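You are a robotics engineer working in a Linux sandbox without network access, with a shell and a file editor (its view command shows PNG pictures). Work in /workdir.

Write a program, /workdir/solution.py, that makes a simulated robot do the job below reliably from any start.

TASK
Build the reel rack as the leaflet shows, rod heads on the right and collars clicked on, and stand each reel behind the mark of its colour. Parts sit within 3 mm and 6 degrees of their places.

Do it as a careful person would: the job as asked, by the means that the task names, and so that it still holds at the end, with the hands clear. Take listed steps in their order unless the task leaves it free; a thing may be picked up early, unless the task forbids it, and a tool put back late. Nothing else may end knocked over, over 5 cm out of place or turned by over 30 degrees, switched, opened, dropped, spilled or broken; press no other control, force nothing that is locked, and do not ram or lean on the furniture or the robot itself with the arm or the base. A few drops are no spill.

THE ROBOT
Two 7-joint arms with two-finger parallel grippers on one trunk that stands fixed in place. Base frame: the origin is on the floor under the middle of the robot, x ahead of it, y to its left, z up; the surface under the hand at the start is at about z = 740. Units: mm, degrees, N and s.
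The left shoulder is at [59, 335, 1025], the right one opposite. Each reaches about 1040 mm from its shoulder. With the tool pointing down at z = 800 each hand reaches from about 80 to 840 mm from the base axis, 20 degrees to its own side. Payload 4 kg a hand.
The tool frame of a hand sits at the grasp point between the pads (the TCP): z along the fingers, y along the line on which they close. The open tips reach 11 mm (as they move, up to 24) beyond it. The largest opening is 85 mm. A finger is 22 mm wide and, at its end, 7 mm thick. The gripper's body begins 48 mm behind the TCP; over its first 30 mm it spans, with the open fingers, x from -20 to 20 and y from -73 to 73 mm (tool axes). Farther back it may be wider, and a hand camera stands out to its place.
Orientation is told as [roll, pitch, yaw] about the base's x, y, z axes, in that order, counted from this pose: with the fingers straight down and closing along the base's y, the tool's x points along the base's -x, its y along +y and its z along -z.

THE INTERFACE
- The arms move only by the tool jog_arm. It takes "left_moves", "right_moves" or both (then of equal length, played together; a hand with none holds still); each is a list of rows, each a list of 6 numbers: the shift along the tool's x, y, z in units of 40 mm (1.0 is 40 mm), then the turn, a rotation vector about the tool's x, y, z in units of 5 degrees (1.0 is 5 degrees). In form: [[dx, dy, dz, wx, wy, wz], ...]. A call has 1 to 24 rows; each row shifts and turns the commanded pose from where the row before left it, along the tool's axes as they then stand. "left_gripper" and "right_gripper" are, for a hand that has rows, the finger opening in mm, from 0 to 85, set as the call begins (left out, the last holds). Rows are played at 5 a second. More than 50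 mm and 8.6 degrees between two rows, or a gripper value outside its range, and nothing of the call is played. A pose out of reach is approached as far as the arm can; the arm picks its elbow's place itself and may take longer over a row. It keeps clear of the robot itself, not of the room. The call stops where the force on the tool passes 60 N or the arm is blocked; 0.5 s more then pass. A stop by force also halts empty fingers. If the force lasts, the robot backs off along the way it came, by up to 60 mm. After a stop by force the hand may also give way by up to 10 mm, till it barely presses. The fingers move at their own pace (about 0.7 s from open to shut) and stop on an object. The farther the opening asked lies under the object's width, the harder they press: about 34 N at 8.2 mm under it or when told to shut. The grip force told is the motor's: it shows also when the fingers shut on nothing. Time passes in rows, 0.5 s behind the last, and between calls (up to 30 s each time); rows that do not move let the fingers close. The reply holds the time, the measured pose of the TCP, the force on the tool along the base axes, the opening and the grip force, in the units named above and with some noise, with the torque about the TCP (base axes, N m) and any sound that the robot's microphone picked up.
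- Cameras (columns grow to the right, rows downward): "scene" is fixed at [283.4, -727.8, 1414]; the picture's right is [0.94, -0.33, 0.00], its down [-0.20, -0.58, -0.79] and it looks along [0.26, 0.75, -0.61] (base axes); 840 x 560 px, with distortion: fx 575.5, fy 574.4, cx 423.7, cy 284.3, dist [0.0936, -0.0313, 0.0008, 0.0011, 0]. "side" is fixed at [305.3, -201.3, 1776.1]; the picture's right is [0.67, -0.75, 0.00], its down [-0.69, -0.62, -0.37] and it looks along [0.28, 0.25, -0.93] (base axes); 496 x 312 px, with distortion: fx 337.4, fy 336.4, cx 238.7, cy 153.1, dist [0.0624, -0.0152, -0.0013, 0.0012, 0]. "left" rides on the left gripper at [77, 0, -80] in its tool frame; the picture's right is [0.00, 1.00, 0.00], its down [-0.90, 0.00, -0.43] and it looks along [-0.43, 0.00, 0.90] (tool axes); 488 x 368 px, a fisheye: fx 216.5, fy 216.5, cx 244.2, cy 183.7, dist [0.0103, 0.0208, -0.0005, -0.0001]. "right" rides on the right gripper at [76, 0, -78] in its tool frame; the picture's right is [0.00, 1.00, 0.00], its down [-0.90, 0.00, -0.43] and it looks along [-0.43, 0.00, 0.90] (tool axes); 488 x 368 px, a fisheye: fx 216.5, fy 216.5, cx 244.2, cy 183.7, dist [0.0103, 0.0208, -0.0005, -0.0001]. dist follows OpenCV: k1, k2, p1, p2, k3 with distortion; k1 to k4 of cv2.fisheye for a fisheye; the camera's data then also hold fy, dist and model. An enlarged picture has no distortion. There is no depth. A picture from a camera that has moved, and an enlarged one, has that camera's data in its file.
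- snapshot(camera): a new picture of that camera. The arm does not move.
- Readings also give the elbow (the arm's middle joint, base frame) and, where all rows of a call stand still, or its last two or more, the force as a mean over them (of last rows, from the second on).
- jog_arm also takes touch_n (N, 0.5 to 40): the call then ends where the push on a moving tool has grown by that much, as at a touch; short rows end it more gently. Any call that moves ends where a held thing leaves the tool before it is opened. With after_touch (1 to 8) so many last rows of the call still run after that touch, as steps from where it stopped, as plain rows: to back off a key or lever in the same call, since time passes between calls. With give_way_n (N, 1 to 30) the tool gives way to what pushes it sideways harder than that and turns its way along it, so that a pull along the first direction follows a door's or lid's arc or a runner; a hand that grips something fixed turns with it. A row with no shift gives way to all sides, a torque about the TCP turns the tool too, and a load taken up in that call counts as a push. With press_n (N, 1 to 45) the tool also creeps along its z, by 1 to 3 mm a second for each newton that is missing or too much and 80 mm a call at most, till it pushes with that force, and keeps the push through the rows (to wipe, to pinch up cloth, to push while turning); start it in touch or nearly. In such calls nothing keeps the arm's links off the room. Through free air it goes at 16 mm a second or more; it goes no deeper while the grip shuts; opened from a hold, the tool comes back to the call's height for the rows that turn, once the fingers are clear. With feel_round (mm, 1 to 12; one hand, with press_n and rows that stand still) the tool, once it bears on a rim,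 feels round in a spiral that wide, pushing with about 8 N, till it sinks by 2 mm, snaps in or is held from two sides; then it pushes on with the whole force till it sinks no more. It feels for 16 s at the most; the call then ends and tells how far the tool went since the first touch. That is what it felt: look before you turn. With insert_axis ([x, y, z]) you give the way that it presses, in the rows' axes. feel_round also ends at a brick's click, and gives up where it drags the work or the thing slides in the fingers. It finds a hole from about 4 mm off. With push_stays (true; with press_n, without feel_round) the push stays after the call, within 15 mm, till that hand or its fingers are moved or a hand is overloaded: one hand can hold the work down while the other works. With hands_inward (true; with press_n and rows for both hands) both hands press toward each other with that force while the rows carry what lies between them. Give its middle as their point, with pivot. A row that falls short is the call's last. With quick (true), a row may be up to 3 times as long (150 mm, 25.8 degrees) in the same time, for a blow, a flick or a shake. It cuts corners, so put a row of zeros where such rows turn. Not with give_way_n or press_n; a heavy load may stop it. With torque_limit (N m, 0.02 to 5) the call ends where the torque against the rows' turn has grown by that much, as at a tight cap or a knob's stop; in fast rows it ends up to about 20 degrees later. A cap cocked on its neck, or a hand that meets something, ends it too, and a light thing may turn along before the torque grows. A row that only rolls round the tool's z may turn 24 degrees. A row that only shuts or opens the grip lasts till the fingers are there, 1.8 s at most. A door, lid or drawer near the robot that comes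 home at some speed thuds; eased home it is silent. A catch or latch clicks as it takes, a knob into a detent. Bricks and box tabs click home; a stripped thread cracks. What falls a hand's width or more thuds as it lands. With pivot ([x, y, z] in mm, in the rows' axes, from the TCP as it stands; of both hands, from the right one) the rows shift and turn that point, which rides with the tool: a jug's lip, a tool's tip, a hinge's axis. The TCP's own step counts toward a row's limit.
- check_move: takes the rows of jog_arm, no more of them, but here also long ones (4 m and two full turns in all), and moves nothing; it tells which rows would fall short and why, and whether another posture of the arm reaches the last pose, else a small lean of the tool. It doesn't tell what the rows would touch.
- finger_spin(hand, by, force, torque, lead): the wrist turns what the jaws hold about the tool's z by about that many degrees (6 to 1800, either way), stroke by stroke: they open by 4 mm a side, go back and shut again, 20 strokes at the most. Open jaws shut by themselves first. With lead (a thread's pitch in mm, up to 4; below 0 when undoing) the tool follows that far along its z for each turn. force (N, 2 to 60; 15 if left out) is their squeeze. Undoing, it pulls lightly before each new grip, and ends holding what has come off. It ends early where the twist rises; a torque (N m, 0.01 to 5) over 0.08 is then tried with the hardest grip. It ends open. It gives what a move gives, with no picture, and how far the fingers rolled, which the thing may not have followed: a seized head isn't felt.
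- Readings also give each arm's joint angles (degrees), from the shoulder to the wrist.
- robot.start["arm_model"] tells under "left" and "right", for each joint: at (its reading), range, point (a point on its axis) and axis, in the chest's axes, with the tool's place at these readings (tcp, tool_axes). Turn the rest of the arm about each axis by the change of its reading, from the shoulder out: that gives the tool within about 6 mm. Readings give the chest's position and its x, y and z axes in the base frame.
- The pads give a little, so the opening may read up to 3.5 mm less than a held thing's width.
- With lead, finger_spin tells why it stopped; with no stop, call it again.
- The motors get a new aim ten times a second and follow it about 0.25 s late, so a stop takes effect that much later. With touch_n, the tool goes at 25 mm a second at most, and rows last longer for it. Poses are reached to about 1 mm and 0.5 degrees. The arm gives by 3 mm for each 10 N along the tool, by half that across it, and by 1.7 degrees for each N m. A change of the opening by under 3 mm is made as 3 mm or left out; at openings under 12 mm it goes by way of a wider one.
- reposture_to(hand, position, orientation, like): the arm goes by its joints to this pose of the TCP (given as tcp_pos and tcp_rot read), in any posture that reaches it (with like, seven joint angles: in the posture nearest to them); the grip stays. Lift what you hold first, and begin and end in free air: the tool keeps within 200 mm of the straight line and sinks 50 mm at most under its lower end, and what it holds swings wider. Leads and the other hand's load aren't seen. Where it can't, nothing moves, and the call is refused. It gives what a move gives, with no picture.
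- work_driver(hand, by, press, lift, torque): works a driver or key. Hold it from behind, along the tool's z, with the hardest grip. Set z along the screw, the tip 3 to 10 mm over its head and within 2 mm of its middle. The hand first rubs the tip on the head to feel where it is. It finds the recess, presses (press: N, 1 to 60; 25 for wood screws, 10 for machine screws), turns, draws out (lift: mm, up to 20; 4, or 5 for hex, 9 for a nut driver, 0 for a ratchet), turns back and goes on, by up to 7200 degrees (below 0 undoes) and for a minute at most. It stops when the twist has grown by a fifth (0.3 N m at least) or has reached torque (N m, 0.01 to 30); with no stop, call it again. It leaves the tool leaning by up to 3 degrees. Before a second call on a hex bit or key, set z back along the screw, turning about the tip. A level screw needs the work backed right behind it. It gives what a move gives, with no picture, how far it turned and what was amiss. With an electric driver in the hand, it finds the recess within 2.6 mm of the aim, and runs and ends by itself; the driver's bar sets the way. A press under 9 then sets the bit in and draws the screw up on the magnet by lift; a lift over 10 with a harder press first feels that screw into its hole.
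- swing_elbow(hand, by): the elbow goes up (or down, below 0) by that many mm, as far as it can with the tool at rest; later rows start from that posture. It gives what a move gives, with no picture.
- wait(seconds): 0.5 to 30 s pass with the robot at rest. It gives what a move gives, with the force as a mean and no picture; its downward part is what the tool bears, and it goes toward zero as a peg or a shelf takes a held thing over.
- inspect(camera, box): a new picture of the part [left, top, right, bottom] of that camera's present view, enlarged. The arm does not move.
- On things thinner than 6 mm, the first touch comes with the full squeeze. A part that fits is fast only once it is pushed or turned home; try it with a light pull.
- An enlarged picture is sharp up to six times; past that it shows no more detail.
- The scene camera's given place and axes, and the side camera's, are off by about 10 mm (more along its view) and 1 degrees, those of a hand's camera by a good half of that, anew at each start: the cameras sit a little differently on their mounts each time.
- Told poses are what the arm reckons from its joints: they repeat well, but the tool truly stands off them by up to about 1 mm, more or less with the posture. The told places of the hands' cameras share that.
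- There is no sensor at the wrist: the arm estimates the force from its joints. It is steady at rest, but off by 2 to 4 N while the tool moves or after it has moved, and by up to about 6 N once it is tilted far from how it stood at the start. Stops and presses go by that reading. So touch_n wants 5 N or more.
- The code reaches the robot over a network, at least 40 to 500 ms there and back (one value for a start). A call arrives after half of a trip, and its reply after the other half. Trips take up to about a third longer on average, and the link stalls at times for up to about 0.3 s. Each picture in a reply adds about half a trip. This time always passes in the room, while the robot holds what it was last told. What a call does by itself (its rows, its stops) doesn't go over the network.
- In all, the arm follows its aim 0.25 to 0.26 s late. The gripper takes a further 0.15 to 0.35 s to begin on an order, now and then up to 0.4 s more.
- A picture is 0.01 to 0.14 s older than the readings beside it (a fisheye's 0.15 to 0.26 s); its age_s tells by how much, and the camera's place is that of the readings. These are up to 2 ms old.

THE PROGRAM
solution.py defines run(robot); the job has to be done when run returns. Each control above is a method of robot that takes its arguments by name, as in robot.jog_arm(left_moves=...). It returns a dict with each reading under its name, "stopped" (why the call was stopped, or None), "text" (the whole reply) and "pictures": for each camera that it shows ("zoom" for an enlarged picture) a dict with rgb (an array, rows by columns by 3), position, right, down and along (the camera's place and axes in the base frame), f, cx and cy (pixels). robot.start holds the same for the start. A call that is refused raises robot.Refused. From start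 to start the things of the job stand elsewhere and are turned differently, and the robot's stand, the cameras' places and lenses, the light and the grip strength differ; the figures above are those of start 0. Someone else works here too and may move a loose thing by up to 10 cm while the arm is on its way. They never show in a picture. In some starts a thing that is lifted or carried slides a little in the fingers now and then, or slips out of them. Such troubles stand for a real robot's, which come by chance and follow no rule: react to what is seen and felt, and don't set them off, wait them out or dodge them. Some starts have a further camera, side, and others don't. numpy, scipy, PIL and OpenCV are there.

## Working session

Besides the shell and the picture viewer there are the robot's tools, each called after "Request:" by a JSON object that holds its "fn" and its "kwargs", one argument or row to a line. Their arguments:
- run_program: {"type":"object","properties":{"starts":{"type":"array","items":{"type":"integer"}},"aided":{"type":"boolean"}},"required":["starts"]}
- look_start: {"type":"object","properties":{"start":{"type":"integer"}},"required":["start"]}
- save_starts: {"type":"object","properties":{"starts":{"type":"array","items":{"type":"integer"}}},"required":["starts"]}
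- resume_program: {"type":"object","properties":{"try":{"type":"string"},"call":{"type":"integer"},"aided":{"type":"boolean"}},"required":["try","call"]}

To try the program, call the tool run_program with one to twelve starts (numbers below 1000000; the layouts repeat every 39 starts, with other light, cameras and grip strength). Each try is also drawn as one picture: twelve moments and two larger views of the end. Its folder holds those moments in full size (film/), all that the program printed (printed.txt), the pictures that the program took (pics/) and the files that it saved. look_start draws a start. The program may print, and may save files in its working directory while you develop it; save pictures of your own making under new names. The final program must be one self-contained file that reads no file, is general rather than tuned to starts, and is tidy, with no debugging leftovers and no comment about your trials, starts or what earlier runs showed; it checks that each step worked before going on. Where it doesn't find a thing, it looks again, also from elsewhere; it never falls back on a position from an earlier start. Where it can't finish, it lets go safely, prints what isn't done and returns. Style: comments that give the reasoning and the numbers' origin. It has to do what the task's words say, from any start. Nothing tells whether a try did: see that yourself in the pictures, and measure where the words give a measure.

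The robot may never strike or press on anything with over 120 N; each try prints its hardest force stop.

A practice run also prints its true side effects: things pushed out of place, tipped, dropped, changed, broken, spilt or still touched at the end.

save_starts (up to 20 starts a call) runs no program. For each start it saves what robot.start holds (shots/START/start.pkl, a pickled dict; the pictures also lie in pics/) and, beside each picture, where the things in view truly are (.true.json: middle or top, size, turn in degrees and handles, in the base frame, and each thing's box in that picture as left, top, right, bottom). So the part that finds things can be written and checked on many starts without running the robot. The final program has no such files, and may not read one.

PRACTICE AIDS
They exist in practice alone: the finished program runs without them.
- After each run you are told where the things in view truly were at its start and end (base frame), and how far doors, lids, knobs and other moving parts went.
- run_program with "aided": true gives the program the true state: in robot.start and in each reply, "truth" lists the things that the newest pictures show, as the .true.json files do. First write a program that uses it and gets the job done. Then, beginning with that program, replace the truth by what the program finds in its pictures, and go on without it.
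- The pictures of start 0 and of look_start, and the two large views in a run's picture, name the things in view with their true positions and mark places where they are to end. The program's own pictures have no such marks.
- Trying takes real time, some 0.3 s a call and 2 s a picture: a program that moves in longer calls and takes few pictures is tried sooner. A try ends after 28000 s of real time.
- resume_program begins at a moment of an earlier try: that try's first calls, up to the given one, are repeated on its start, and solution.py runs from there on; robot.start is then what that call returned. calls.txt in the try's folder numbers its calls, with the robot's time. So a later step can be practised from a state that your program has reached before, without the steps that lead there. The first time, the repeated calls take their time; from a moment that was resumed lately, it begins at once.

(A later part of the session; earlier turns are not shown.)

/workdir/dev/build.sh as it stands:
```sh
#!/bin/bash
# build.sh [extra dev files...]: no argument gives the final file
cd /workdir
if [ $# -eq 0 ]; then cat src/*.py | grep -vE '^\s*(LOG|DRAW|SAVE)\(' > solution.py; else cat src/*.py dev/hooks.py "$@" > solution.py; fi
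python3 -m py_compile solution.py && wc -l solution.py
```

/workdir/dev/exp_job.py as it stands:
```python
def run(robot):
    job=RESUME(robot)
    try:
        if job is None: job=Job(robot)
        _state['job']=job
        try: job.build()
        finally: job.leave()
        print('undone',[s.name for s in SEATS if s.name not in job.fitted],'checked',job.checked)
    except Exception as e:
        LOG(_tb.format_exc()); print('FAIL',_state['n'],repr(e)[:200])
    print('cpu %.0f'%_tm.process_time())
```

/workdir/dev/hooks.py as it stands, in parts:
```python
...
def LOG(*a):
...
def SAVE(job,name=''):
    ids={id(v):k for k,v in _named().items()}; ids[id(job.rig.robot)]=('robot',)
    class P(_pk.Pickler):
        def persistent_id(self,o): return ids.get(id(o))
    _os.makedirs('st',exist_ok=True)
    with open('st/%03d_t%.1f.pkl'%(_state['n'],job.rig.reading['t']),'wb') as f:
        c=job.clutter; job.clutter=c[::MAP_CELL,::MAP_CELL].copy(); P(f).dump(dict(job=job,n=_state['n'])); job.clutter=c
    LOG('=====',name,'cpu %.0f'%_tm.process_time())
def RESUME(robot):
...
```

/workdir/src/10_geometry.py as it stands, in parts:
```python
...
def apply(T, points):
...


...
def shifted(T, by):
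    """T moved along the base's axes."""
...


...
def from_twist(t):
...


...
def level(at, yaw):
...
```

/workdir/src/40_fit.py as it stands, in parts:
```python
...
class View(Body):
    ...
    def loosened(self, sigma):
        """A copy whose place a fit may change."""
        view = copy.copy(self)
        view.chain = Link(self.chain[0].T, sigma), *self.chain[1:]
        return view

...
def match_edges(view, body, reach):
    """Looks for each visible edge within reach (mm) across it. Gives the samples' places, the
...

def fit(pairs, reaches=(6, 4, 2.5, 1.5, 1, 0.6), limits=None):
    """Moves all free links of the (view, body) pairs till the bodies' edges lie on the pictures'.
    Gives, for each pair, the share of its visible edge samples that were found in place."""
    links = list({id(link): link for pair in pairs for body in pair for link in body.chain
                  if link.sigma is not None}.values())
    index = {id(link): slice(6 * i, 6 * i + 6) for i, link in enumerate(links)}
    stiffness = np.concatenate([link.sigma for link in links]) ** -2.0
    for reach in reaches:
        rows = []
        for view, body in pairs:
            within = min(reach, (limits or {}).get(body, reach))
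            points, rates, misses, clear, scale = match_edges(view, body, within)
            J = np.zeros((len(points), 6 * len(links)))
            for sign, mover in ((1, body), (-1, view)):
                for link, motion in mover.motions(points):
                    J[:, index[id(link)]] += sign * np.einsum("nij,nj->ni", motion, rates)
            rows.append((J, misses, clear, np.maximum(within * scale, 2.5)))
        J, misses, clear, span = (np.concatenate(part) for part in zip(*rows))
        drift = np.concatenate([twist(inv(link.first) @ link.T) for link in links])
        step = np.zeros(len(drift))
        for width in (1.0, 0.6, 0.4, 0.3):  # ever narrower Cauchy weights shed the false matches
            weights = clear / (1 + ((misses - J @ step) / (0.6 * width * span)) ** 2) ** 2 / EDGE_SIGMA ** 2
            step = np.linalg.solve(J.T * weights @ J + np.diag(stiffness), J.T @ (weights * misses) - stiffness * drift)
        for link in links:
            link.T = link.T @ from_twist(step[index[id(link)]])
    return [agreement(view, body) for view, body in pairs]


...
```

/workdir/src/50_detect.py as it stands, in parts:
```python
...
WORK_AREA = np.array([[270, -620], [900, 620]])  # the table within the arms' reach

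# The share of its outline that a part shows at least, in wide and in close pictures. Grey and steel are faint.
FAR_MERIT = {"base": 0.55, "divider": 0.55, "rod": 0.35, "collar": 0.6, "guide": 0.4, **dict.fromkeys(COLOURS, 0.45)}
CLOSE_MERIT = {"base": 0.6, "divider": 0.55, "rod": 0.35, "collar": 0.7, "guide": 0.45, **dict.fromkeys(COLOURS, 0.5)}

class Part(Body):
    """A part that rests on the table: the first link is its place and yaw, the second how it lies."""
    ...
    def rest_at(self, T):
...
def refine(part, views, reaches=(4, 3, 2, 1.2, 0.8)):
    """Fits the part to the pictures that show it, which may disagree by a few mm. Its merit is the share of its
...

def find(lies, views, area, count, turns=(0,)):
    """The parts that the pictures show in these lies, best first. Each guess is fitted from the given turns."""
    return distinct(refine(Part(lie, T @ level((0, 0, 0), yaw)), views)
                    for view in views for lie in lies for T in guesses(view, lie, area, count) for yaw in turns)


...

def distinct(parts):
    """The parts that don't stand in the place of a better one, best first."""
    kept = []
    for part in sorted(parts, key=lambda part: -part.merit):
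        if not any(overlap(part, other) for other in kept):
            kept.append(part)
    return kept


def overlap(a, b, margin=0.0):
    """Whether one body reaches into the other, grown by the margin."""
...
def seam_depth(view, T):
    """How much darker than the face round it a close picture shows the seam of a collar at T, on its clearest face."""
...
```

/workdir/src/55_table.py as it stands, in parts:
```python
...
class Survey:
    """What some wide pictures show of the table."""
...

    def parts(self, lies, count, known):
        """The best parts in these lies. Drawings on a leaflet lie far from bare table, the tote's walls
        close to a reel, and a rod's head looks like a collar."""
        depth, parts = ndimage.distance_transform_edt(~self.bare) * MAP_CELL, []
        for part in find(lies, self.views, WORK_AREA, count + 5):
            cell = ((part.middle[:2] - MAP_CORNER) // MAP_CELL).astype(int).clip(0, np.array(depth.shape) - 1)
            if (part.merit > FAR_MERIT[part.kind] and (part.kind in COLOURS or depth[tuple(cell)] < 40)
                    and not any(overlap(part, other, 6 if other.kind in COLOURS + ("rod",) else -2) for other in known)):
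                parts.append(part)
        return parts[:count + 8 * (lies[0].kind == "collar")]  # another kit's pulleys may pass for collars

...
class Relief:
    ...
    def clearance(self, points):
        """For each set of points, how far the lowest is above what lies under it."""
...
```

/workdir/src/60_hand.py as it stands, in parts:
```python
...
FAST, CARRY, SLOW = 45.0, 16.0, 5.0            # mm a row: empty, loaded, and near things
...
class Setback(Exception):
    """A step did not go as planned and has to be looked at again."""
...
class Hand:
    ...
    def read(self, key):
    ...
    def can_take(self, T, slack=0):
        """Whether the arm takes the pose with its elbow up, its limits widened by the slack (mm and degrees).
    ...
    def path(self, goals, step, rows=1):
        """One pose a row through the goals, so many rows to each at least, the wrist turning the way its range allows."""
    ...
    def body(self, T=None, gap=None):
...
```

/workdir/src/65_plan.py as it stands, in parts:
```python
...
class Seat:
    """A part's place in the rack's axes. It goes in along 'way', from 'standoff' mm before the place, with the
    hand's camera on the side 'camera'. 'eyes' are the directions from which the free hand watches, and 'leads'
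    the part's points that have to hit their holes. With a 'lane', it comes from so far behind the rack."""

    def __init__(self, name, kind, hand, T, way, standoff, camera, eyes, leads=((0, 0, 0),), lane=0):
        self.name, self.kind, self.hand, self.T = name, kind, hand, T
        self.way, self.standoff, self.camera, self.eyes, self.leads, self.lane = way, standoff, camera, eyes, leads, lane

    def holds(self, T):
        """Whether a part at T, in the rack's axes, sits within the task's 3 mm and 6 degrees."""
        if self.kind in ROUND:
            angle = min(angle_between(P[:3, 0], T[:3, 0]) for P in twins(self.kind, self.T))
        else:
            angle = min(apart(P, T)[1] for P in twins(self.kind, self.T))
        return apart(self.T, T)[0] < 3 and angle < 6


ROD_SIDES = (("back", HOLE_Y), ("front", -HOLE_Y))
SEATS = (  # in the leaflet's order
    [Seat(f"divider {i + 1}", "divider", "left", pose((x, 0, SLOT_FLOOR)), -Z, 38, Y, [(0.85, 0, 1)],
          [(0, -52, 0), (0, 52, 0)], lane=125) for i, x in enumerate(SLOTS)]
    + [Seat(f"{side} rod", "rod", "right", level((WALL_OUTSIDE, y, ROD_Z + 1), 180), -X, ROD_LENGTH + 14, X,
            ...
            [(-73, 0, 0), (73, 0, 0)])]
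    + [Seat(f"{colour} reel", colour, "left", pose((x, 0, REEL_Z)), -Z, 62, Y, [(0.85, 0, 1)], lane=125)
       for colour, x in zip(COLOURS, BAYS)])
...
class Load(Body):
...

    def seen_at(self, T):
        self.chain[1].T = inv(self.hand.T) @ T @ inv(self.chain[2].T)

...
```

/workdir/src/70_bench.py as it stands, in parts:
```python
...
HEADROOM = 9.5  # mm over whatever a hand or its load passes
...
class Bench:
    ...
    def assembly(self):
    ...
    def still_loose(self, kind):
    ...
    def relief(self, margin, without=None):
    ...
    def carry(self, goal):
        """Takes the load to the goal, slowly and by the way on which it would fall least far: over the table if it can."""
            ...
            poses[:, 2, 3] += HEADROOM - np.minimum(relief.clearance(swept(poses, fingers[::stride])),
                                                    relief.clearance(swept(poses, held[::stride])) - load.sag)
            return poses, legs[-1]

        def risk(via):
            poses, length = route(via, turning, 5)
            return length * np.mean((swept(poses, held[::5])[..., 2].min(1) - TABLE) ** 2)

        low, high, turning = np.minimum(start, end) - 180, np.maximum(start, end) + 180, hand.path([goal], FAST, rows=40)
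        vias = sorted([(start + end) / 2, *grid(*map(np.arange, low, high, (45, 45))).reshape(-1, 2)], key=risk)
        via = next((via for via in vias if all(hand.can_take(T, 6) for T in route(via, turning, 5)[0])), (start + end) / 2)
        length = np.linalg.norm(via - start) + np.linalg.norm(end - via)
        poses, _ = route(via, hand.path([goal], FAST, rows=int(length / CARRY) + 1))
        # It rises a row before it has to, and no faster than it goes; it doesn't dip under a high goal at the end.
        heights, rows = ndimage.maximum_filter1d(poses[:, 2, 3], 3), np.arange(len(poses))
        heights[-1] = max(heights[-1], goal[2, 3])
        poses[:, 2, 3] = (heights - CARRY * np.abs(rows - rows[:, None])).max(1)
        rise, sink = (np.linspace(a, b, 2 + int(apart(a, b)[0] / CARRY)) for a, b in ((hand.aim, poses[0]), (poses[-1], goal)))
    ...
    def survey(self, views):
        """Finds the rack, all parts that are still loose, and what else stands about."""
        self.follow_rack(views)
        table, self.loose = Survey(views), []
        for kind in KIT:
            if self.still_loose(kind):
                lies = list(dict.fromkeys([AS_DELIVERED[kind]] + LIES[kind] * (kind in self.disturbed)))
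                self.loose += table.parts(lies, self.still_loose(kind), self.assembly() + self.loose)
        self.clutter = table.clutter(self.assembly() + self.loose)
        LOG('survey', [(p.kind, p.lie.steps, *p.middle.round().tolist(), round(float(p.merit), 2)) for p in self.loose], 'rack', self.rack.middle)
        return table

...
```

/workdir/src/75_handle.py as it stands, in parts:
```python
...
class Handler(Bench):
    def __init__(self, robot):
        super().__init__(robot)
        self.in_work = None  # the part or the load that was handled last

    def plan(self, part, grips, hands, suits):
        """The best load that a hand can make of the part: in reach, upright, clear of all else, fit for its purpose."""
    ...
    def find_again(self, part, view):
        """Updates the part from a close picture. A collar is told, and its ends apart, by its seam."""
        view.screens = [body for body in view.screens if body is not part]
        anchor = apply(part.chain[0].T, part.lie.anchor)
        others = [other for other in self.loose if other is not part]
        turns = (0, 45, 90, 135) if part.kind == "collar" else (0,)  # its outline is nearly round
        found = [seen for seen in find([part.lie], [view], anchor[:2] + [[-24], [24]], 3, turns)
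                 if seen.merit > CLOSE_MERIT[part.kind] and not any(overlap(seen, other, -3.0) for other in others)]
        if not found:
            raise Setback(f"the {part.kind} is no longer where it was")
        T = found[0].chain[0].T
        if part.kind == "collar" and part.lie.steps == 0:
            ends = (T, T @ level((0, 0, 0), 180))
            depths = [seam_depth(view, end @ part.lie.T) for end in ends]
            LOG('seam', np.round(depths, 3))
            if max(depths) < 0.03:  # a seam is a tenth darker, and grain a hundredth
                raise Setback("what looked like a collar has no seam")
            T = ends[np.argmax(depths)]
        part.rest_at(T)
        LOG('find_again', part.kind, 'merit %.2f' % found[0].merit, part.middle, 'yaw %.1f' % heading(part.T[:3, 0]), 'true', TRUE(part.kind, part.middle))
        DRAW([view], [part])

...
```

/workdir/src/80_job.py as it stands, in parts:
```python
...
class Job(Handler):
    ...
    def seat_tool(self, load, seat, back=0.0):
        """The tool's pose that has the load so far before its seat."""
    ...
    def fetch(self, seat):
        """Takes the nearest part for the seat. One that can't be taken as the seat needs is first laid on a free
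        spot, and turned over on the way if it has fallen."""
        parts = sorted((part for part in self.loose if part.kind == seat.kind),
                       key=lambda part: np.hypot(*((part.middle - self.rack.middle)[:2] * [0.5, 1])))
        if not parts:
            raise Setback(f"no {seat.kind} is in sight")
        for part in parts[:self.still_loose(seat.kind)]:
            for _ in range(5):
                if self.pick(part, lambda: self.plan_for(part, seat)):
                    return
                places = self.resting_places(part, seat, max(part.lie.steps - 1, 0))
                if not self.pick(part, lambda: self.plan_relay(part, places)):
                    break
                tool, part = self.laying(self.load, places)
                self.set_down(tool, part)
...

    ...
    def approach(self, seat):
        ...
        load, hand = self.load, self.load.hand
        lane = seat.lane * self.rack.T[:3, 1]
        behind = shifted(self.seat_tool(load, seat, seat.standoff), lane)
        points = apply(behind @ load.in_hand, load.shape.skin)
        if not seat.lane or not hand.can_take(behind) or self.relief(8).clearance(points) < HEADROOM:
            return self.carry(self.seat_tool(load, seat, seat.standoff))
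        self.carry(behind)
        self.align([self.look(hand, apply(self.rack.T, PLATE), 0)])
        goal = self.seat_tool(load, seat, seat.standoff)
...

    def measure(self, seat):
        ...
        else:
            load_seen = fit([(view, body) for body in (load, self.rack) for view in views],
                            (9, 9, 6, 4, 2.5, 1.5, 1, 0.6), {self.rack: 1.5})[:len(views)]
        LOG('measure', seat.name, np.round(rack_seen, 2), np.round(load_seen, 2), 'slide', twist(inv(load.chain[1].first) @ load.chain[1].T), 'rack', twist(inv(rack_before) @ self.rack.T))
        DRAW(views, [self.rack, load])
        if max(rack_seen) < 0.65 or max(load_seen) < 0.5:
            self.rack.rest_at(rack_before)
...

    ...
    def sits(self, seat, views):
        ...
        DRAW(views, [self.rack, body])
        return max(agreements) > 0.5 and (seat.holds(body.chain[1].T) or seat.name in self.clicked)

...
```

```bash
cd /workdir; cat > dev/ed.py <<'E'
def edit(path,*pairs):
    p='/workdir/'+path; s=open(p).read()
    for a,b in zip(pairs[::2],pairs[1::2]):
        assert s.count(a)==1,(path,s.count(a),a[:70]); s=s.replace(a,b)
    open(p,'w').write(s)
E
python3 - <<'E'
import sys; sys.path.insert(0,'dev')
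from ed import edit
edit('src/50_detect.py',
'''"collar": 0.6, "guide": 0.4, **''','''"collar": 0.6, "guide": 0.65, **''',
'''"collar": 0.7, "guide": 0.45, **''','''"collar": 0.7, "guide": 0.65, **''',
'''in wide and in close pictures. Grey and steel are faint.''','''in wide and in close pictures. Steel is faint.''',
'''def find(lies, views, area, count, turns=(0,)):
    """The parts that the pictures show in these lies, best first. Each guess is fitted from the given turns."""
    return distinct(refine(Part(lie, T @ level((0, 0, 0), yaw)), views)
                    for view in views for lie in lies for T in guesses(view, lie, area, count) for yaw in turns)
''','''def find(lies, views, area, count, earlier, turns=(0,)):
    """The parts that the pictures show in these lies, best first. Each guess is fitted from the given turns.
    In doubt, a part still lies as it did earlier."""
    kept = [refine(Part(part.lie, part.chain[0].T), views) for part in earlier]
    found = [refine(Part(lie, T @ level((0, 0, 0), yaw)), views)
             for view in views for lie in lies for T in guesses(view, lie, area, count) for yaw in turns]
    return distinct(kept + found, kept)
''',
'''def distinct(parts):''','''def distinct(parts, favoured=()):''',
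'''    for part in sorted(parts, key=lambda part: -part.merit):
        if not any''','''    for part in sorted(parts, key=lambda part: -part.merit - 0.06 * (part in favoured)):
        if not any''')
edit('src/55_table.py',
'def parts(self, lies, count, known):','def parts(self, lies, count, earlier, known):',
'find(lies, self.views, WORK_AREA, count + 5)','find(lies, self.views, WORK_AREA, count + 5, earlier)')
edit('src/70_bench.py',
'table, self.loose = Survey(views), []','table, earlier, self.loose = Survey(views), self.loose, []',
'''                self.loose += table.parts(lies, self.still_loose(kind), self.assembly() + self.loose)''',
'''                self.loose += table.parts(lies, self.still_loose(kind), [part for part in earlier if part.kind == kind],
                                          self.assembly() + self.loose)''')
edit('src/75_handle.py',
'''        self.in_work = None  # the part or the load that was handled last
''','''        self.in_work = None  # the part or the load that was handled last
        self.misses = []     # the places where a close look did not show the part that was expected
''',
'''        turns = (0, 45, 90, 135) if part.kind == "collar" else (0,)  # its outline is nearly round
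        found = [seen for seen in find([part.lie], [view], anchor[:2] + [[-24], [24]], 3, turns)
                 if seen.merit > CLOSE_MERIT[part.kind] and not any(overlap(seen, other, -3.0) for other in others)]
        if not found:
            raise Setback(f"the {part.kind} is no longer where it was")
        T = found[0].chain[0].T
        if part.kind == "collar" and part.lie.steps == 0:
            ends = (T, T @ level((0, 0, 0), 180))
            depths = [seam_depth(view, end @ part.lie.T) for end in ends]
            LOG('seam', np.round(depths, 3))
            if max(depths) < 0.03:  # a seam is a tenth darker, and grain a hundredth
                raise Setback("what looked like a collar has no seam")
            T = ends[np.argmax(depths)]
        part.rest_at(T)
''','''        earlier, turns = ([], (0, 45, 90, 135)) if part.kind == "collar" else ([part], (0,))  # its outline is nearly round
        found = [seen for seen in find([part.lie], [view], anchor[:2] + [[-24], [24]], 3, earlier, turns)
                 if seen.merit > CLOSE_MERIT[part.kind] and not any(overlap(seen, other, -3.0) for other in others)]
        places = [seen.chain[0].T for seen in found[:1]]
        if places and part.kind == "collar" and part.lie.steps == 0:  # a seam is a tenth darker, and grain a hundredth
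            LOG('seam', np.round([seam_depth(view, places[0] @ level((0, 0, 0), yaw) @ part.lie.T) for yaw in (0, 180)], 3))
            places = [T for T in (places[0], places[0] @ level((0, 0, 0), 180)) if seam_depth(view, T @ part.lie.T) > 0.035]
        if len(places) != 1:
            self.misses.append(part.middle)
            raise Setback(f"the {part.kind} is not where it seemed to be")
        part.rest_at(places[0])
''')
edit('src/80_job.py',
'''        parts = sorted((part for part in self.loose if part.kind == seat.kind),
                       key=lambda part: np.hypot(*((part.middle - self.rack.middle)[:2] * [0.5, 1])))
''','''        parts = sorted((part for part in self.loose if part.kind == seat.kind),
                       key=lambda part: (sum(np.linalg.norm(part.middle - miss) < 15 for miss in self.misses),
                                         np.hypot(*((part.middle - self.rack.middle)[:2] * [0.5, 1]))))
''',
'''        else:
            load_seen = fit([(view, body) for body in (load, self.rack) for view in views],
                            (9, 9, 6, 4, 2.5, 1.5, 1, 0.6), {self.rack: 1.5})[:len(views)]
''','''        else:
            showing = views[:1] if load.kind == "collar" else views  # from the other hand, the fingers hide a collar
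            load.search(showing)
            load_seen = fit([(view, load) for view in showing] + [(view, self.rack) for view in views],
                            (1.5, 1, 0.6))[:len(showing)]
''',
'''        if max(rack_seen) < 0.65 or max(load_seen) < 0.5:''','''        if max(rack_seen) < 0.65 or min(load_seen) < 0.45:''',
'''        return max(agreements) > 0.5 and (seat.holds(body.chain[1].T) or seat.name in self.clicked)''',
'''        return bool(max(agreements) > 0.5 and (seat.holds(body.chain[1].T) or seat.name in self.clicked))''')
edit('src/65_plan.py',
'''    def seen_at(self, T):''','''    def search(self, views):
        """Fits the slide to the pictures: from where it was and, while that fits badly, from farther off."""
        slide, before, trials = self.chain[1], self.chain[1].T, []
        pairs = [(view.loosened(None), self) for view in views]
        for x, z, swing in itertools.product((0, -12, 12), (0, 10), (0, -15, 15, -30, 30, -45, 45)):
            slide.T = before @ from_twist(np.array([x, 0, z, 0, swing, 0]))
            trials.append((np.mean(fit(pairs, (9, 9, 6, 4, 2.5, 1.5, 1))), slide.T))
            if trials[-1][0] > 0.7:
                break
        slide.T = max(trials, key=lambda trial: trial[0])[1]

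    def seen_at(self, T):''')
edit('src/40_fit.py',
'def fit(pairs, reaches=(6, 4, 2.5, 1.5, 1, 0.6), limits=None):','def fit(pairs, reaches=(6, 4, 2.5, 1.5, 1, 0.6)):',
'''            within = min(reach, (limits or {}).get(body, reach))
            points, rates, misses, clear, scale = match_edges(view, body, within)''','''            points, rates, misses, clear, scale = match_edges(view, body, reach)''',
'np.maximum(within * scale, 2.5)))','np.maximum(reach * scale, 2.5)))',
'"""A copy whose place a fit may change."""','"""A copy whose place a fit may change by about sigma."""')
edit('dev/hooks.py',"'cpu %.0f'%_tm.process_time())","'cpu %.0f'%_tm.process_time(),'rss',__import__('resource').getrusage(0).ru_maxrss//1024)")
E
W=220 dev/brief.sh 014_start6 | awk '/SETBACK divider 5/,/measure divider 5/' | grep -v "sits\|survey"; W=220 dev/brief.sh 014_start6 | awk '/SETBACK yellow/,/measure yellow/' | grep -v "sits";  W=220 dev/brief.sh 014_start4 | tail -n 14
```

```text
[149 276s] SETBACK divider 5 stopped in row 5 (left hand): the held thing left the tool; the commanded pose is now the measured one
[163 323s] align [0.98 0.95] [ 0.75 0.35 -0.06 -0.06 0.02 0.17]
[169 340s] study divider [498.08 304.63 770.85] [(0, array([499., 304., 771.]), 1.0)] true ([499.0, 305.0, 771.0], -75.0, 0)
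[169 340s] ===== divider 5 cpu 64
[171 357s] find_again divider merit 1.00 [498.88 304.35 770.82] yaw -74.8 true ([499.0, 305.0, 771.0], -75.0, 0)
[171 357s] grasp left [-0.01 0. -0. ] width 12
[174 361s] second look divider 1.00
[177 368s] carry divider via [ 240.27 -128.7 ] length 690 fall [ 32. 32. 32. 32. 32. 32. 32. 61. 77. 49. 33. 55. 103. 103. 87.]
[183 384s] measure divider 5 [1. 0.91] [0.73 0.9 ] slide [ 0.87 0.58 -1.81 -0.24 -0. 0.38] rack [-0.15 1.83 0.09 -0.05 0.04 -0.27]
[495 1033s] SETBACK yellow reel stopped in row 21 (left hand): the held thing left the tool; the commanded pose is now the measured one
[504 1049s] survey [('yellow', 0, 612.0, 55.0, 793.0, 0.99)] rack [402.94 -99.6 764.5 ]
[509 1069s] align [0.97 0.96] [ 0.37 0.35 0.3 -0.06 -0.05 0.16]
[515 1087s] study yellow [612.08 54.83 792.59] [(0, array([612., 55., 791.]), 1.0)] true ([613.0, 55.0, 791.0], 2.0, 90)
[515 1087s] ===== yellow reel cpu 151
[517 1102s] find_again yellow merit 0.90 [612.45 54.65 791.48] yaw 91.5 true ([613.0, 55.0, 791.0], 2.0, 90)
[517 1102s] grasp left [0.08 0. 0. ] width 20.0
[520 1106s] second look yellow 0.95
[523 1113s] carry yellow via [ 555.06 -154.87] length 352 fall [ 61. 32. 32. 32. 32. 75. 104. 104.]
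[528 1124s] measure yellow reel [1. 0.93] [0.97 1. ] slide [ 0.84 0.78 -0.18 0.35 -1.66 -0.19] rack [ 0.08 -0.01 0. -0.02 0.04 -0.15]
[557 1208s] pushed -0.2
[563 1214s] align [1. 0.92] [-0.84 -0.03 -0.09 -0. 0.06 -0.01]
[563 1214s] sits yellow reel [1. 1.] [ 1.41 0.12 0.29 -0.03 -0.33 -0.4 ] true ([420.0, -157.0, 816.0], -67.0, 90)
[563 1214s] ===== the last check cpu 139
[567 1221s] align [0.97 0.96] [ 1.18 -1.32 0.17 -0.02 0.01 0.04]
[567 1221s] sits back rod [1.] [-0.21 0.5 0.01 -0.03 0.26 -0.15] true ([454.0, -104.0, 773.0], -180.0, 90)
[567 1221s] sits front rod [1.] [-0.12 0.26 -0.42 -0.09 0.2 -0.11] true ([386.0, -104.0, 773.0], -180.0, 90)
[567 1221s] sits back collar [0.88] [ 1. 0.07 -0.47 -1.96 -0.07 -0.22] true ([454.0, 1.0, 773.0], 0.0, 90)
[567 1221s] sits front collar [0.92] [-0.96 0.18 -0.81 -0.25 0.05 -0.36] true ([386.0, 1.0, 773.0], 0.0, 90)
[567 1221s] sits tape guide [0.42 0.4 ] [ 0.3 0.1 -0.2 -0.81 0.1 -0.08] true ([355.0, -101.0, 768.0], 90.0, 0)
[567 1221s] sits green reel [0.99 0.99] [ 0.52 -0.14 -0.27 0.05 -0.23 -0.06] true ([420.0, -46.0, 816.0], 0.0, 90)
[567 1221s] sits red reel [1. 1.] [ 1.32 -0.19 -0.14 -0.05 -0.06 0.04] true ([420.0, -84.0, 816.0], 0.0, 90)
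[567 1221s] sits blue reel [0.99 1. ] [-0.22 -0.2 -0.17 -0.02 -0.08 0.09] true ([420.0, -119.0, 816.0], 1.0, 90)
[567 1221s] sits yellow reel [0.96 1. ] [ 1.15 -0.13 -0.22 -0.03 0.01 -0.32] true ([420.0, -157.0, 816.0], -67.0, 90)
```

```bash
cd /workdir; python3 - <<'E'
import sys; sys.path.insert(0,'dev')
from ed import edit
edit('src/70_bench.py',
'''        low, high, turning = np.minimum(start, end) - 180, np.maximum(start, end) + 180, hand.path([goal], FAST, rows=40)
''','''        turning = hand.path([goal], FAST, rows=40)
        low = np.maximum(np.minimum(start, end) - 180, WORK_AREA[0] + 90)  # well away from the table's edge
        high = np.minimum(np.maximum(start, end) + 180, WORK_AREA[1] - 90)
''')
edit('src/80_job.py',
'''        lane = seat.lane * self.rack.T[:3, 1]
        behind = shifted(self.seat_tool(load, seat, seat.standoff), lane)
        points = apply(behind @ load.in_hand, load.shape.skin)
        if not seat.lane or not hand.can_take(behind) or self.relief(8).clearance(points) < HEADROOM:
            return self.carry(self.seat_tool(load, seat, seat.standoff))
        self.carry(behind)
''','''        goal, relief = self.seat_tool(load, seat, seat.standoff), self.relief(8)
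        for length in seat.lanes:
            lane = length * self.rack.T[:3, 1]
            behind = shifted(goal, lane)
            if hand.can_take(behind, 6) and relief.clearance(apply(behind @ load.in_hand, load.shape.skin)) > HEADROOM:
                break
        else:
            return self.carry(goal)
        self.carry(behind)
''')
edit('src/65_plan.py',
"With a 'lane', it comes from so far behind the rack.","With 'lanes', it comes from so far behind the rack.",
"leads=((0, 0, 0),), lane=0):","leads=((0, 0, 0),), lanes=()):",
"self.leads, self.lane = way, standoff, camera, eyes, leads, lane","self.leads, self.lanes = way, standoff, camera, eyes, leads, lanes",
"(0, 52, 0)], lane=125)","(0, 52, 0)], LANES)",
"[(0.85, 0, 1)], lane=125)","[(0.85, 0, 1)], lanes=LANES)",
'ROD_SIDES = ((','LANES = (125, 112, 95)  # the longer the better, as far as the arm reaches\nROD_SIDES = ((')
E
export OMP_NUM_THREADS=1; python3 dev/dry.py -v 6 | grep "carry\|cpu"; dev/build.sh dev/exp_job.py
```

```text
carry base via [423.74 -73.91] length 62 fall [18. 18. 18. 20.]
carry divider via [519.   28.2] length 121 fall [32. 32. 51.]
carry divider via [540.  -18.3] length 227 fall [32. 32. 32. 51. 51. 51.]
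carry divider via [540. -10.] length 301 fall [32. 32. 32. 35. 51. 51. 51.]
carry divider via [540.  -46.7] length 383 fall [32. 32. 32. 32. 35. 51. 51. 51. 48.]
carry divider via [540.  -38.4] length 481 fall [32. 32. 32. 32. 32. 32. 51. 51. 51. 51. 32.]
carry rod via [ 486.82 -445.48] length 84 fall [56. 60. 32.]
carry rod via [ 405. -440.] length 198 fall [56. 56. 54. 32. 32.]
carry collar via [ 585. -206.] length 445 fall [18. 28. 18. 18. 18. 18. 18. 18. 18. 18.]
carry collar via [479.19  67.94] length 89 fall [18. 18. 24.]
carry collar via [495.   76.5] length 231 fall [21. 31. 18. 18. 18. 18. 18.]
carry guide via [585. -55.] length 255 fall [ 32.  55. 103. 103. 103. 103. 103. 104. 104.]
carry green via [635.    45.05] length 227 fall [62. 62. 32. 32. 40. 88.]
carry red via [635.     8.35] length 311 fall [62. 62. 62. 32. 32. 32. 56.]
carry blue via [545.   286.65] length 522 fall [62. 62. 60. 32. 32. 32. 32. 32. 32. 32. 40. 88.]
carry yellow via [540.   204.95] length 488 fall [62. 62. 60. 32. 32. 32. 32. 32. 32. 32. 72.]
6 cpu 7 sim 536 rack [ 420. -100.] bR0 dL0 dL0 dL0 dL0 dL0 rR0 rR0 cR0 cL0 cL0 gL0 gL0 rL0 bL0 yL0 []
1990 solution.py
```

Request:
{"fn": "run_program", "kwargs": {
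  "starts": [7,8,9,10,11,12],
  "aided": true
}}

```text
start 7: the program ran to its end; ended at 467 s after 246 calls; force stops 0; side effects: rack rod1 is still touched; picture: runs/015_start7/film.png
truly, at the start (base frame, mm): reel rack base middle [478.0, 53.0, 763.0], turned -60.0 degrees; black divider middle [524.0, 451.0, 771.0], turned -63.0 degrees; black divider middle [523.0, 394.0, 771.0], turned -84.0 degrees; black divider middle [405.0, 258.0, 771.0], turned -127.0 degrees; black divider middle [540.0, 211.0, 771.0], turned -91.0 degrees; black divider middle [519.0, 282.0, 771.0], turned -104.0 degrees; steel rod middle [691.0, -142.0, 758.0], turned 1.0 degrees; steel rod middle [741.0, -140.0, 758.0], turned 1.0 degrees; grey tape guide middle [667.0, 150.0, 750.0], turned -85.0 degrees; blue reel middle [717.0, 442.0, 793.0], turned 26.0 degrees; yellow reel middle [707.0, 392.0, 793.0], turned 26.0 degrees; red reel middle [698.0, 342.0, 793.0], turned 26.0 degrees; green reel middle [689.0, 293.0, 793.0], turned 26.0 degrees; orange collar middle [743.0, 168.0, 749.0], turned 82.0 degrees; orange collar middle [636.0, -1.0, 749.0], turned 86.0 degrees; blue servo middle [507.0, 537.0, 757.0], turned -93.0 degrees
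truly, at the end (base frame, mm): reel rack base middle [404.0, -99.0, 763.0], turned -90.0 degrees; black divider middle [421.0, -173.0, 781.0], turned -90.0 degrees; black divider middle [421.0, -136.0, 781.0], turned -90.0 degrees; black divider middle [421.0, -63.0, 781.0], turned -90.0 degrees; black divider middle [421.0, -26.0, 781.0], turned -90.0 degrees; black divider middle [421.0, -99.0, 781.0], turned -90.0 degrees; steel rod middle [438.0, -311.0, 747.0], turned 61.0 degrees; steel rod middle [452.0, -318.0, 774.0], turned 82.0 degrees; grey tape guide middle [667.0, 150.0, 750.0], turned -85.0 degrees; blue reel middle [717.0, 442.0, 793.0], turned 26.0 degrees; yellow reel middle [707.0, 392.0, 793.0], turned 26.0 degrees; red reel middle [698.0, 342.0, 793.0], turned 26.0 degrees; green reel middle [689.0, 293.0, 793.0], turned 26.0 degrees; orange collar middle [743.0, 168.0, 749.0], turned 82.0 degrees; orange collar middle [636.0, -1.0, 749.0], turned 86.0 degrees; green carton middle [430.0, -628.0, 748.0], turned 5.0 degrees
back rod: the left hand fell 40 mm and 94 degrees short
back rod: the left hand fell 40 mm and 98 degrees short
back rod: stopped in row 11 (right hand): the held thing left the tool; the commanded pose is now the measured one
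back rod: the left hand fell 82 mm and 165 degrees short
back rod: the left hand fell 40 mm and 0 degrees short
back rod: the left hand fell 40 mm and 0 degrees short
back rod: the left hand fell 40 mm and 0 degrees short
FAIL 246 Setback('the left hand fell 40 mm and 0 degrees short')
cpu 88

start 8: the program ran to its end; ended at 851 s after 449 calls; force stops 0; side effects: none; picture: runs/015_start8/film.png
truly, at the start (base frame, mm): reel rack base middle [459.0, -35.0, 763.0], turned -41.0 degrees; black divider middle [520.0, 361.0, 771.0], turned -110.0 degrees; black divider middle [510.0, 292.0, 771.0], turned -68.0 degrees; black divider middle [497.0, 236.0, 771.0], turned -85.0 degrees; black divider middle [533.0, 197.0, 771.0], turned -82.0 degrees; black divider middle [518.0, 136.0, 771.0], turned -66.0 degrees; steel rod middle [534.0, -283.0, 758.0], turned -29.0 degrees; steel rod middle [579.0, -306.0, 758.0], turned -29.0 degrees; grey tape guide middle [661.0, -112.0, 750.0], turned -118.0 degrees; blue reel middle [682.0, 282.0, 793.0], turned 49.0 degrees; yellow reel middle [693.0, 233.0, 793.0], turned 49.0 degrees; red reel middle [704.0, 184.0, 793.0], turned 49.0 degrees; green reel middle [716.0, 134.0, 793.0], turned 49.0 degrees; orange collar middle [743.0, -59.0, 749.0], turned 68.0 degrees; orange collar middle [631.0, 8.0, 749.0], turned 98.0 degrees; rod rest middle [556.0, -295.0, 750.0], turned -117.0 degrees
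truly, at the end (base frame, mm): reel rack base middle [392.0, -99.0, 763.0], turned -90.0 degrees; black divider middle [409.0, -173.0, 781.0], turned -90.0 degrees; black divider middle [409.0, -136.0, 781.0], turned -90.0 degrees; black divider middle [409.0, -100.0, 781.0], turned -90.0 degrees; black divider middle [409.0, -63.0, 781.0], turned -90.0 degrees; black divider middle [409.0, -26.0, 781.0], turned -90.0 degrees; steel rod middle [443.0, -102.0, 773.0], turned -180.0 degrees; steel rod middle [375.0, -102.0, 773.0], turned 0.0 degrees; grey tape guide middle [342.0, -99.0, 768.0], turned 90.0 degrees; blue reel middle [409.0, -118.0, 816.0], turned -29.0 degrees; yellow reel middle [409.0, -155.0, 816.0], turned -5.0 degrees; red reel middle [409.0, -80.0, 816.0], turned 1.0 degrees; green reel middle [409.0, -45.0, 816.0], turned 180.0 degrees; orange collar middle [375.0, 3.0, 773.0], turned 178.0 degrees; orange collar middle [443.0, 3.0, 773.0], turned 180.0 degrees; blue servo middle [507.0, 437.0, 757.0], turned -93.0 degrees
divider 2: stopped in row 2 (left hand): it sank and bears again, or is held from two sides; the commanded pose is now the measured one
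undone [] checked True
cpu 47

start 9: the program ran to its end; ended at 867 s after 325 calls; force stops 0; side effects: none; picture: runs/015_start9/film.png
truly, at the start (base frame, mm): reel rack base middle [554.0, -100.0, 763.0], turned -164.0 degrees; black divider middle [504.0, 366.0, 771.0], turned -82.0 degrees; black divider middle [455.0, 271.0, 771.0], turned -59.0 degrees; black divider middle [578.0, 263.0, 771.0], turned -77.0 degrees; black divider middle [515.0, 186.0, 771.0], turned -86.0 degrees; black divider middle [526.0, 135.0, 771.0], turned -86.0 degrees; steel rod middle [724.0, -236.0, 758.0], turned 0.0 degrees; steel rod middle [774.0, -234.0, 758.0], turned 0.0 degrees; grey tape guide middle [499.0, 50.0, 750.0], turned 21.0 degrees; blue reel middle [710.0, 354.0, 793.0], turned 42.0 degrees; yellow reel middle [715.0, 303.0, 793.0], turned 42.0 degrees; red reel middle [721.0, 253.0, 793.0], turned 42.0 degrees; green reel middle [726.0, 202.0, 793.0], turned 42.0 degrees; orange collar middle [785.0, 51.0, 749.0], turned 103.0 degrees; orange collar middle [723.0, -74.0, 749.0], turned 98.0 degrees; blue servo middle [557.0, 437.0, 757.0], turned -93.0 degrees
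truly, at the end (base frame, mm): reel rack base middle [406.0, -160.0, 763.0], turned -89.0 degrees; black divider middle [424.0, -233.0, 781.0], turned -89.0 degrees; black divider middle [422.0, -160.0, 781.0], turned -89.0 degrees; black divider middle [423.0, -196.0, 781.0], turned -89.0 degrees; black divider middle [422.0, -123.0, 781.0], turned -89.0 degrees; black divider middle [421.0, -86.0, 781.0], turned -89.0 degrees; steel rod middle [456.0, -161.0, 773.0], turned -179.0 degrees; steel rod middle [388.0, -162.0, 773.0], turned 1.0 degrees; grey tape guide middle [499.0, 50.0, 750.0], turned 21.0 degrees; blue reel middle [710.0, 354.0, 793.0], turned 42.0 degrees; yellow reel middle [715.0, 303.0, 793.0], turned 42.0 degrees; red reel middle [721.0, 253.0, 793.0], turned 42.0 degrees; green reel middle [726.0, 202.0, 793.0], turned 42.0 degrees; orange collar middle [381.0, -35.0, 749.0], turned 74.0 degrees; orange collar middle [455.0, -56.0, 773.0], turned 179.0 degrees; blue servo middle [557.0, 437.0, 757.0], turned -93.0 degrees
front collar: the front collar can't go in as it is held
front collar: there is no free spot for the collar
front collar: there is no free spot for the collar
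front collar: there is no free spot for the collar
front collar: there is no free spot for the collar
front collar: there is no free spot for the collar
front collar: there is no free spot for the collar
undone ['front collar', 'tape guide', 'green reel', 'red reel', 'blue reel', 'yellow reel'] checked False
cpu 250

start 10: the program ran to its end; ended at 1111 s after 542 calls; force stops 0; side effects: none; picture: runs/015_start10/film.png
truly, at the start (base frame, mm): reel rack base middle [485.0, 27.0, 763.0], turned -22.0 degrees; black divider middle [543.0, 415.0, 771.0], turned -78.0 degrees; black divider middle [496.0, 336.0, 771.0], turned -96.0 degrees; black divider middle [479.0, 166.0, 771.0], turned -96.0 degrees; black divider middle [519.0, 269.0, 771.0], turned -69.0 degrees; black divider middle [509.0, 210.0, 771.0], turned -99.0 degrees; steel rod middle [662.0, -242.0, 758.0], turned -22.0 degrees; steel rod middle [709.0, -260.0, 758.0], turned -22.0 degrees; grey tape guide middle [663.0, 27.0, 750.0], turned -102.0 degrees; blue reel middle [715.0, 362.0, 793.0], turned 32.0 degrees; yellow reel middle [711.0, 312.0, 793.0], turned 32.0 degrees; red reel middle [707.0, 261.0, 793.0], turned 32.0 degrees; green reel middle [703.0, 210.0, 793.0], turned 32.0 degrees; orange collar middle [713.0, 95.0, 749.0], turned 72.0 degrees; orange collar middle [719.0, 141.0, 749.0], turned 59.0 degrees; blue servo middle [507.0, 487.0, 757.0], turned -93.0 degrees
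truly, at the end (base frame, mm): reel rack base middle [404.0, -101.0, 763.0], turned -90.0 degrees; black divider middle [421.0, -174.0, 781.0], turned -90.0 degrees; black divider middle [420.0, -138.0, 781.0], turned -90.0 degrees; black divider middle [420.0, -27.0, 781.0], turned -90.0 degrees; black divider middle [420.0, -101.0, 781.0], turned -90.0 degrees; black divider middle [420.0, -64.0, 781.0], turned -90.0 degrees; steel rod middle [386.0, -104.0, 773.0], turned -180.0 degrees; steel rod middle [454.0, -103.0, 773.0], turned -180.0 degrees; grey tape guide middle [354.0, -101.0, 768.0], turned 90.0 degrees; blue reel middle [420.0, -120.0, 816.0], turned -179.0 degrees; yellow reel middle [420.0, -156.0, 816.0], turned -121.0 degrees; red reel middle [420.0, -82.0, 816.0], turned -180.0 degrees; green reel middle [420.0, -46.0, 816.0], turned 180.0 degrees; orange collar middle [454.0, 2.0, 773.0], turned 180.0 degrees; orange collar middle [386.0, 2.0, 773.0], turned -180.0 degrees; blue servo middle [507.0, 487.0, 757.0], turned -93.0 degrees
front rod: there is no good grasp on the rod
front rod: there is no good grasp on the rod
front rod: there is no good grasp on the rod
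front rod: the fingers closed to 20.5 mm on the rod
undone [] checked True
cpu 265

start 11: the program ran to its end; ended at 782 s after 433 calls; force stops 0; side effects: none; picture: runs/015_start11/film.png
truly, at the start (base frame, mm): reel rack base middle [487.0, 3.0, 763.0], turned 23.0 degrees; black divider middle [403.0, 382.0, 771.0], turned -77.0 degrees; black divider middle [406.0, 210.0, 771.0], turned -125.0 degrees; black divider middle [445.0, 308.0, 771.0], turned -62.0 degrees; black divider middle [523.0, 147.0, 771.0], turned -71.0 degrees; black divider middle [528.0, 207.0, 771.0], turned -73.0 degrees; steel rod middle [561.0, -281.0, 758.0], turned -18.0 degrees; steel rod middle [609.0, -294.0, 758.0], turned -18.0 degrees; grey tape guide middle [653.0, 91.0, 750.0], turned -72.0 degrees; blue reel middle [681.0, 378.0, 793.0], turned 32.0 degrees; yellow reel middle [677.0, 328.0, 793.0], turned 32.0 degrees; red reel middle [674.0, 277.0, 793.0], turned 32.0 degrees; green reel middle [670.0, 226.0, 793.0], turned 32.0 degrees; orange collar middle [741.0, 139.0, 749.0], turned 82.0 degrees; orange collar middle [712.0, -25.0, 749.0], turned 46.0 degrees; rod rest middle [585.0, -288.0, 750.0], turned -105.0 degrees
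truly, at the end (base frame, mm): reel rack base middle [405.0, -101.0, 763.0], turned -90.0 degrees; black divider middle [421.0, -175.0, 781.0], turned -90.0 degrees; black divider middle [421.0, -64.0, 781.0], turned -90.0 degrees; black divider middle [421.0, -138.0, 781.0], turned -90.0 degrees; black divider middle [421.0, -28.0, 781.0], turned -90.0 degrees; black divider middle [421.0, -101.0, 781.0], turned -90.0 degrees; steel rod middle [455.0, -104.0, 773.0], turned 180.0 degrees; steel rod middle [387.0, -104.0, 773.0], turned 0.0 degrees; grey tape guide middle [355.0, -101.0, 768.0], turned 90.0 degrees; blue reel middle [421.0, -120.0, 816.0], turned 0.0 degrees; yellow reel middle [421.0, -156.0, 816.0], turned 16.0 degrees; red reel middle [421.0, -83.0, 816.0], turned 180.0 degrees; green reel middle [421.0, -45.0, 816.0], turned 0.0 degrees; orange collar middle [388.0, 1.0, 773.0], turned 5.0 degrees; orange collar middle [455.0, 1.0, 773.0], turned 180.0 degrees; blue servo middle [507.0, 487.0, 757.0], turned -93.0 degrees
undone [] checked True
cpu 46

start 12: the program ran to its end; ended at 701 s after 294 calls; force stops 0; side effects: none; picture: runs/015_start12/film.png
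truly, at the start (base frame, mm): reel rack base middle [468.0, 2.0, 763.0], turned -34.0 degrees; black divider middle [480.0, 350.0, 771.0], turned -71.0 degrees; black divider middle [476.0, 278.0, 771.0], turned -86.0 degrees; black divider middle [545.0, 230.0, 771.0], turned -85.0 degrees; black divider middle [516.0, 189.0, 771.0], turned -89.0 degrees; black divider middle [549.0, 145.0, 771.0], turned -91.0 degrees; steel rod middle [593.0, -265.0, 758.0], turned -29.0 degrees; steel rod middle [637.0, -287.0, 758.0], turned -29.0 degrees; grey tape guide middle [642.0, -39.0, 750.0], turned 101.0 degrees; blue reel middle [707.0, 310.0, 793.0], turned 34.0 degrees; yellow reel middle [704.0, 259.0, 793.0], turned 34.0 degrees; red reel middle [702.0, 208.0, 793.0], turned 34.0 degrees; green reel middle [699.0, 158.0, 793.0], turned 34.0 degrees; orange collar middle [704.0, 64.0, 749.0], turned 89.0 degrees; orange collar middle [702.0, 10.0, 749.0], turned 107.0 degrees; rod rest middle [615.0, -276.0, 750.0], turned -117.0 degrees
truly, at the end (base frame, mm): reel rack base middle [404.0, -101.0, 763.0], turned -90.0 degrees; black divider middle [421.0, -175.0, 781.0], turned -90.0 degrees; black divider middle [421.0, -138.0, 781.0], turned -90.0 degrees; black divider middle [421.0, -101.0, 781.0], turned -90.0 degrees; black divider middle [421.0, -65.0, 781.0], turned -90.0 degrees; black divider middle [421.0, -28.0, 781.0], turned -90.0 degrees; steel rod middle [455.0, -103.0, 773.0], turned 0.0 degrees; steel rod middle [387.0, -103.0, 773.0], turned -180.0 degrees; grey tape guide middle [642.0, -39.0, 750.0], turned 101.0 degrees; blue reel middle [707.0, 310.0, 793.0], turned 34.0 degrees; yellow reel middle [704.0, 259.0, 793.0], turned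 34.0 degrees; red reel middle [702.0, 208.0, 793.0], turned 34.0 degrees; green reel middle [699.0, 158.0, 793.0], turned 34.0 degrees; orange collar middle [704.0, 64.0, 749.0], turned 89.0 degrees; orange collar middle [455.0, 24.0, 749.0], turned 73.0 degrees; blue servo middle [507.0, 437.0, 757.0], turned -93.0 degrees
divider 3: stopped in row 7 (left hand): the held thing left the tool; the commanded pose is now the measured one
back collar: the back collar can't go in as it is held
back collar: there is no free spot for the collar
back collar: there is no free spot for the collar
back collar: there is no free spot for the collar
back collar: there is no free spot for the collar
back collar: there is no free spot for the collar
back collar: there is no free spot for the collar
undone ['back collar', 'front collar', 'tape guide', 'green reel', 'red reel', 'blue reel', 'yellow reel'] checked False
cpu 187
```

```bash
cd /workdir && ls && wc -l src/*.py && ls runs | tail -30
```

```text
__pycache__
dev
pics
runs
shots
solution.py
src
src_v1
start0
tmp
     8 src/00_doc.py
    90 src/10_geometry.py
    84 src/20_shape.py
   110 src/30_parts.py
   232 src/40_fit.py
   198 src/50_detect.py
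    66 src/55_table.py
   222 src/60_hand.py
   146 src/65_plan.py
   216 src/70_bench.py
   127 src/75_handle.py
   398 src/80_job.py
  1897 total
007_start4
007_start5
007_start9
008_start1
009_start1
009_start4
010_start0
010_start2
010_start4
010_start5
011_start5
012_start5
013_start0
013_start2
013_start3
013_start4
013_start5
013_start6
014_start0
014_start2
014_start3
014_start4
014_start5
014_start6
015_start10
015_start11
015_start12
015_start7
015_start8
015_start9
```

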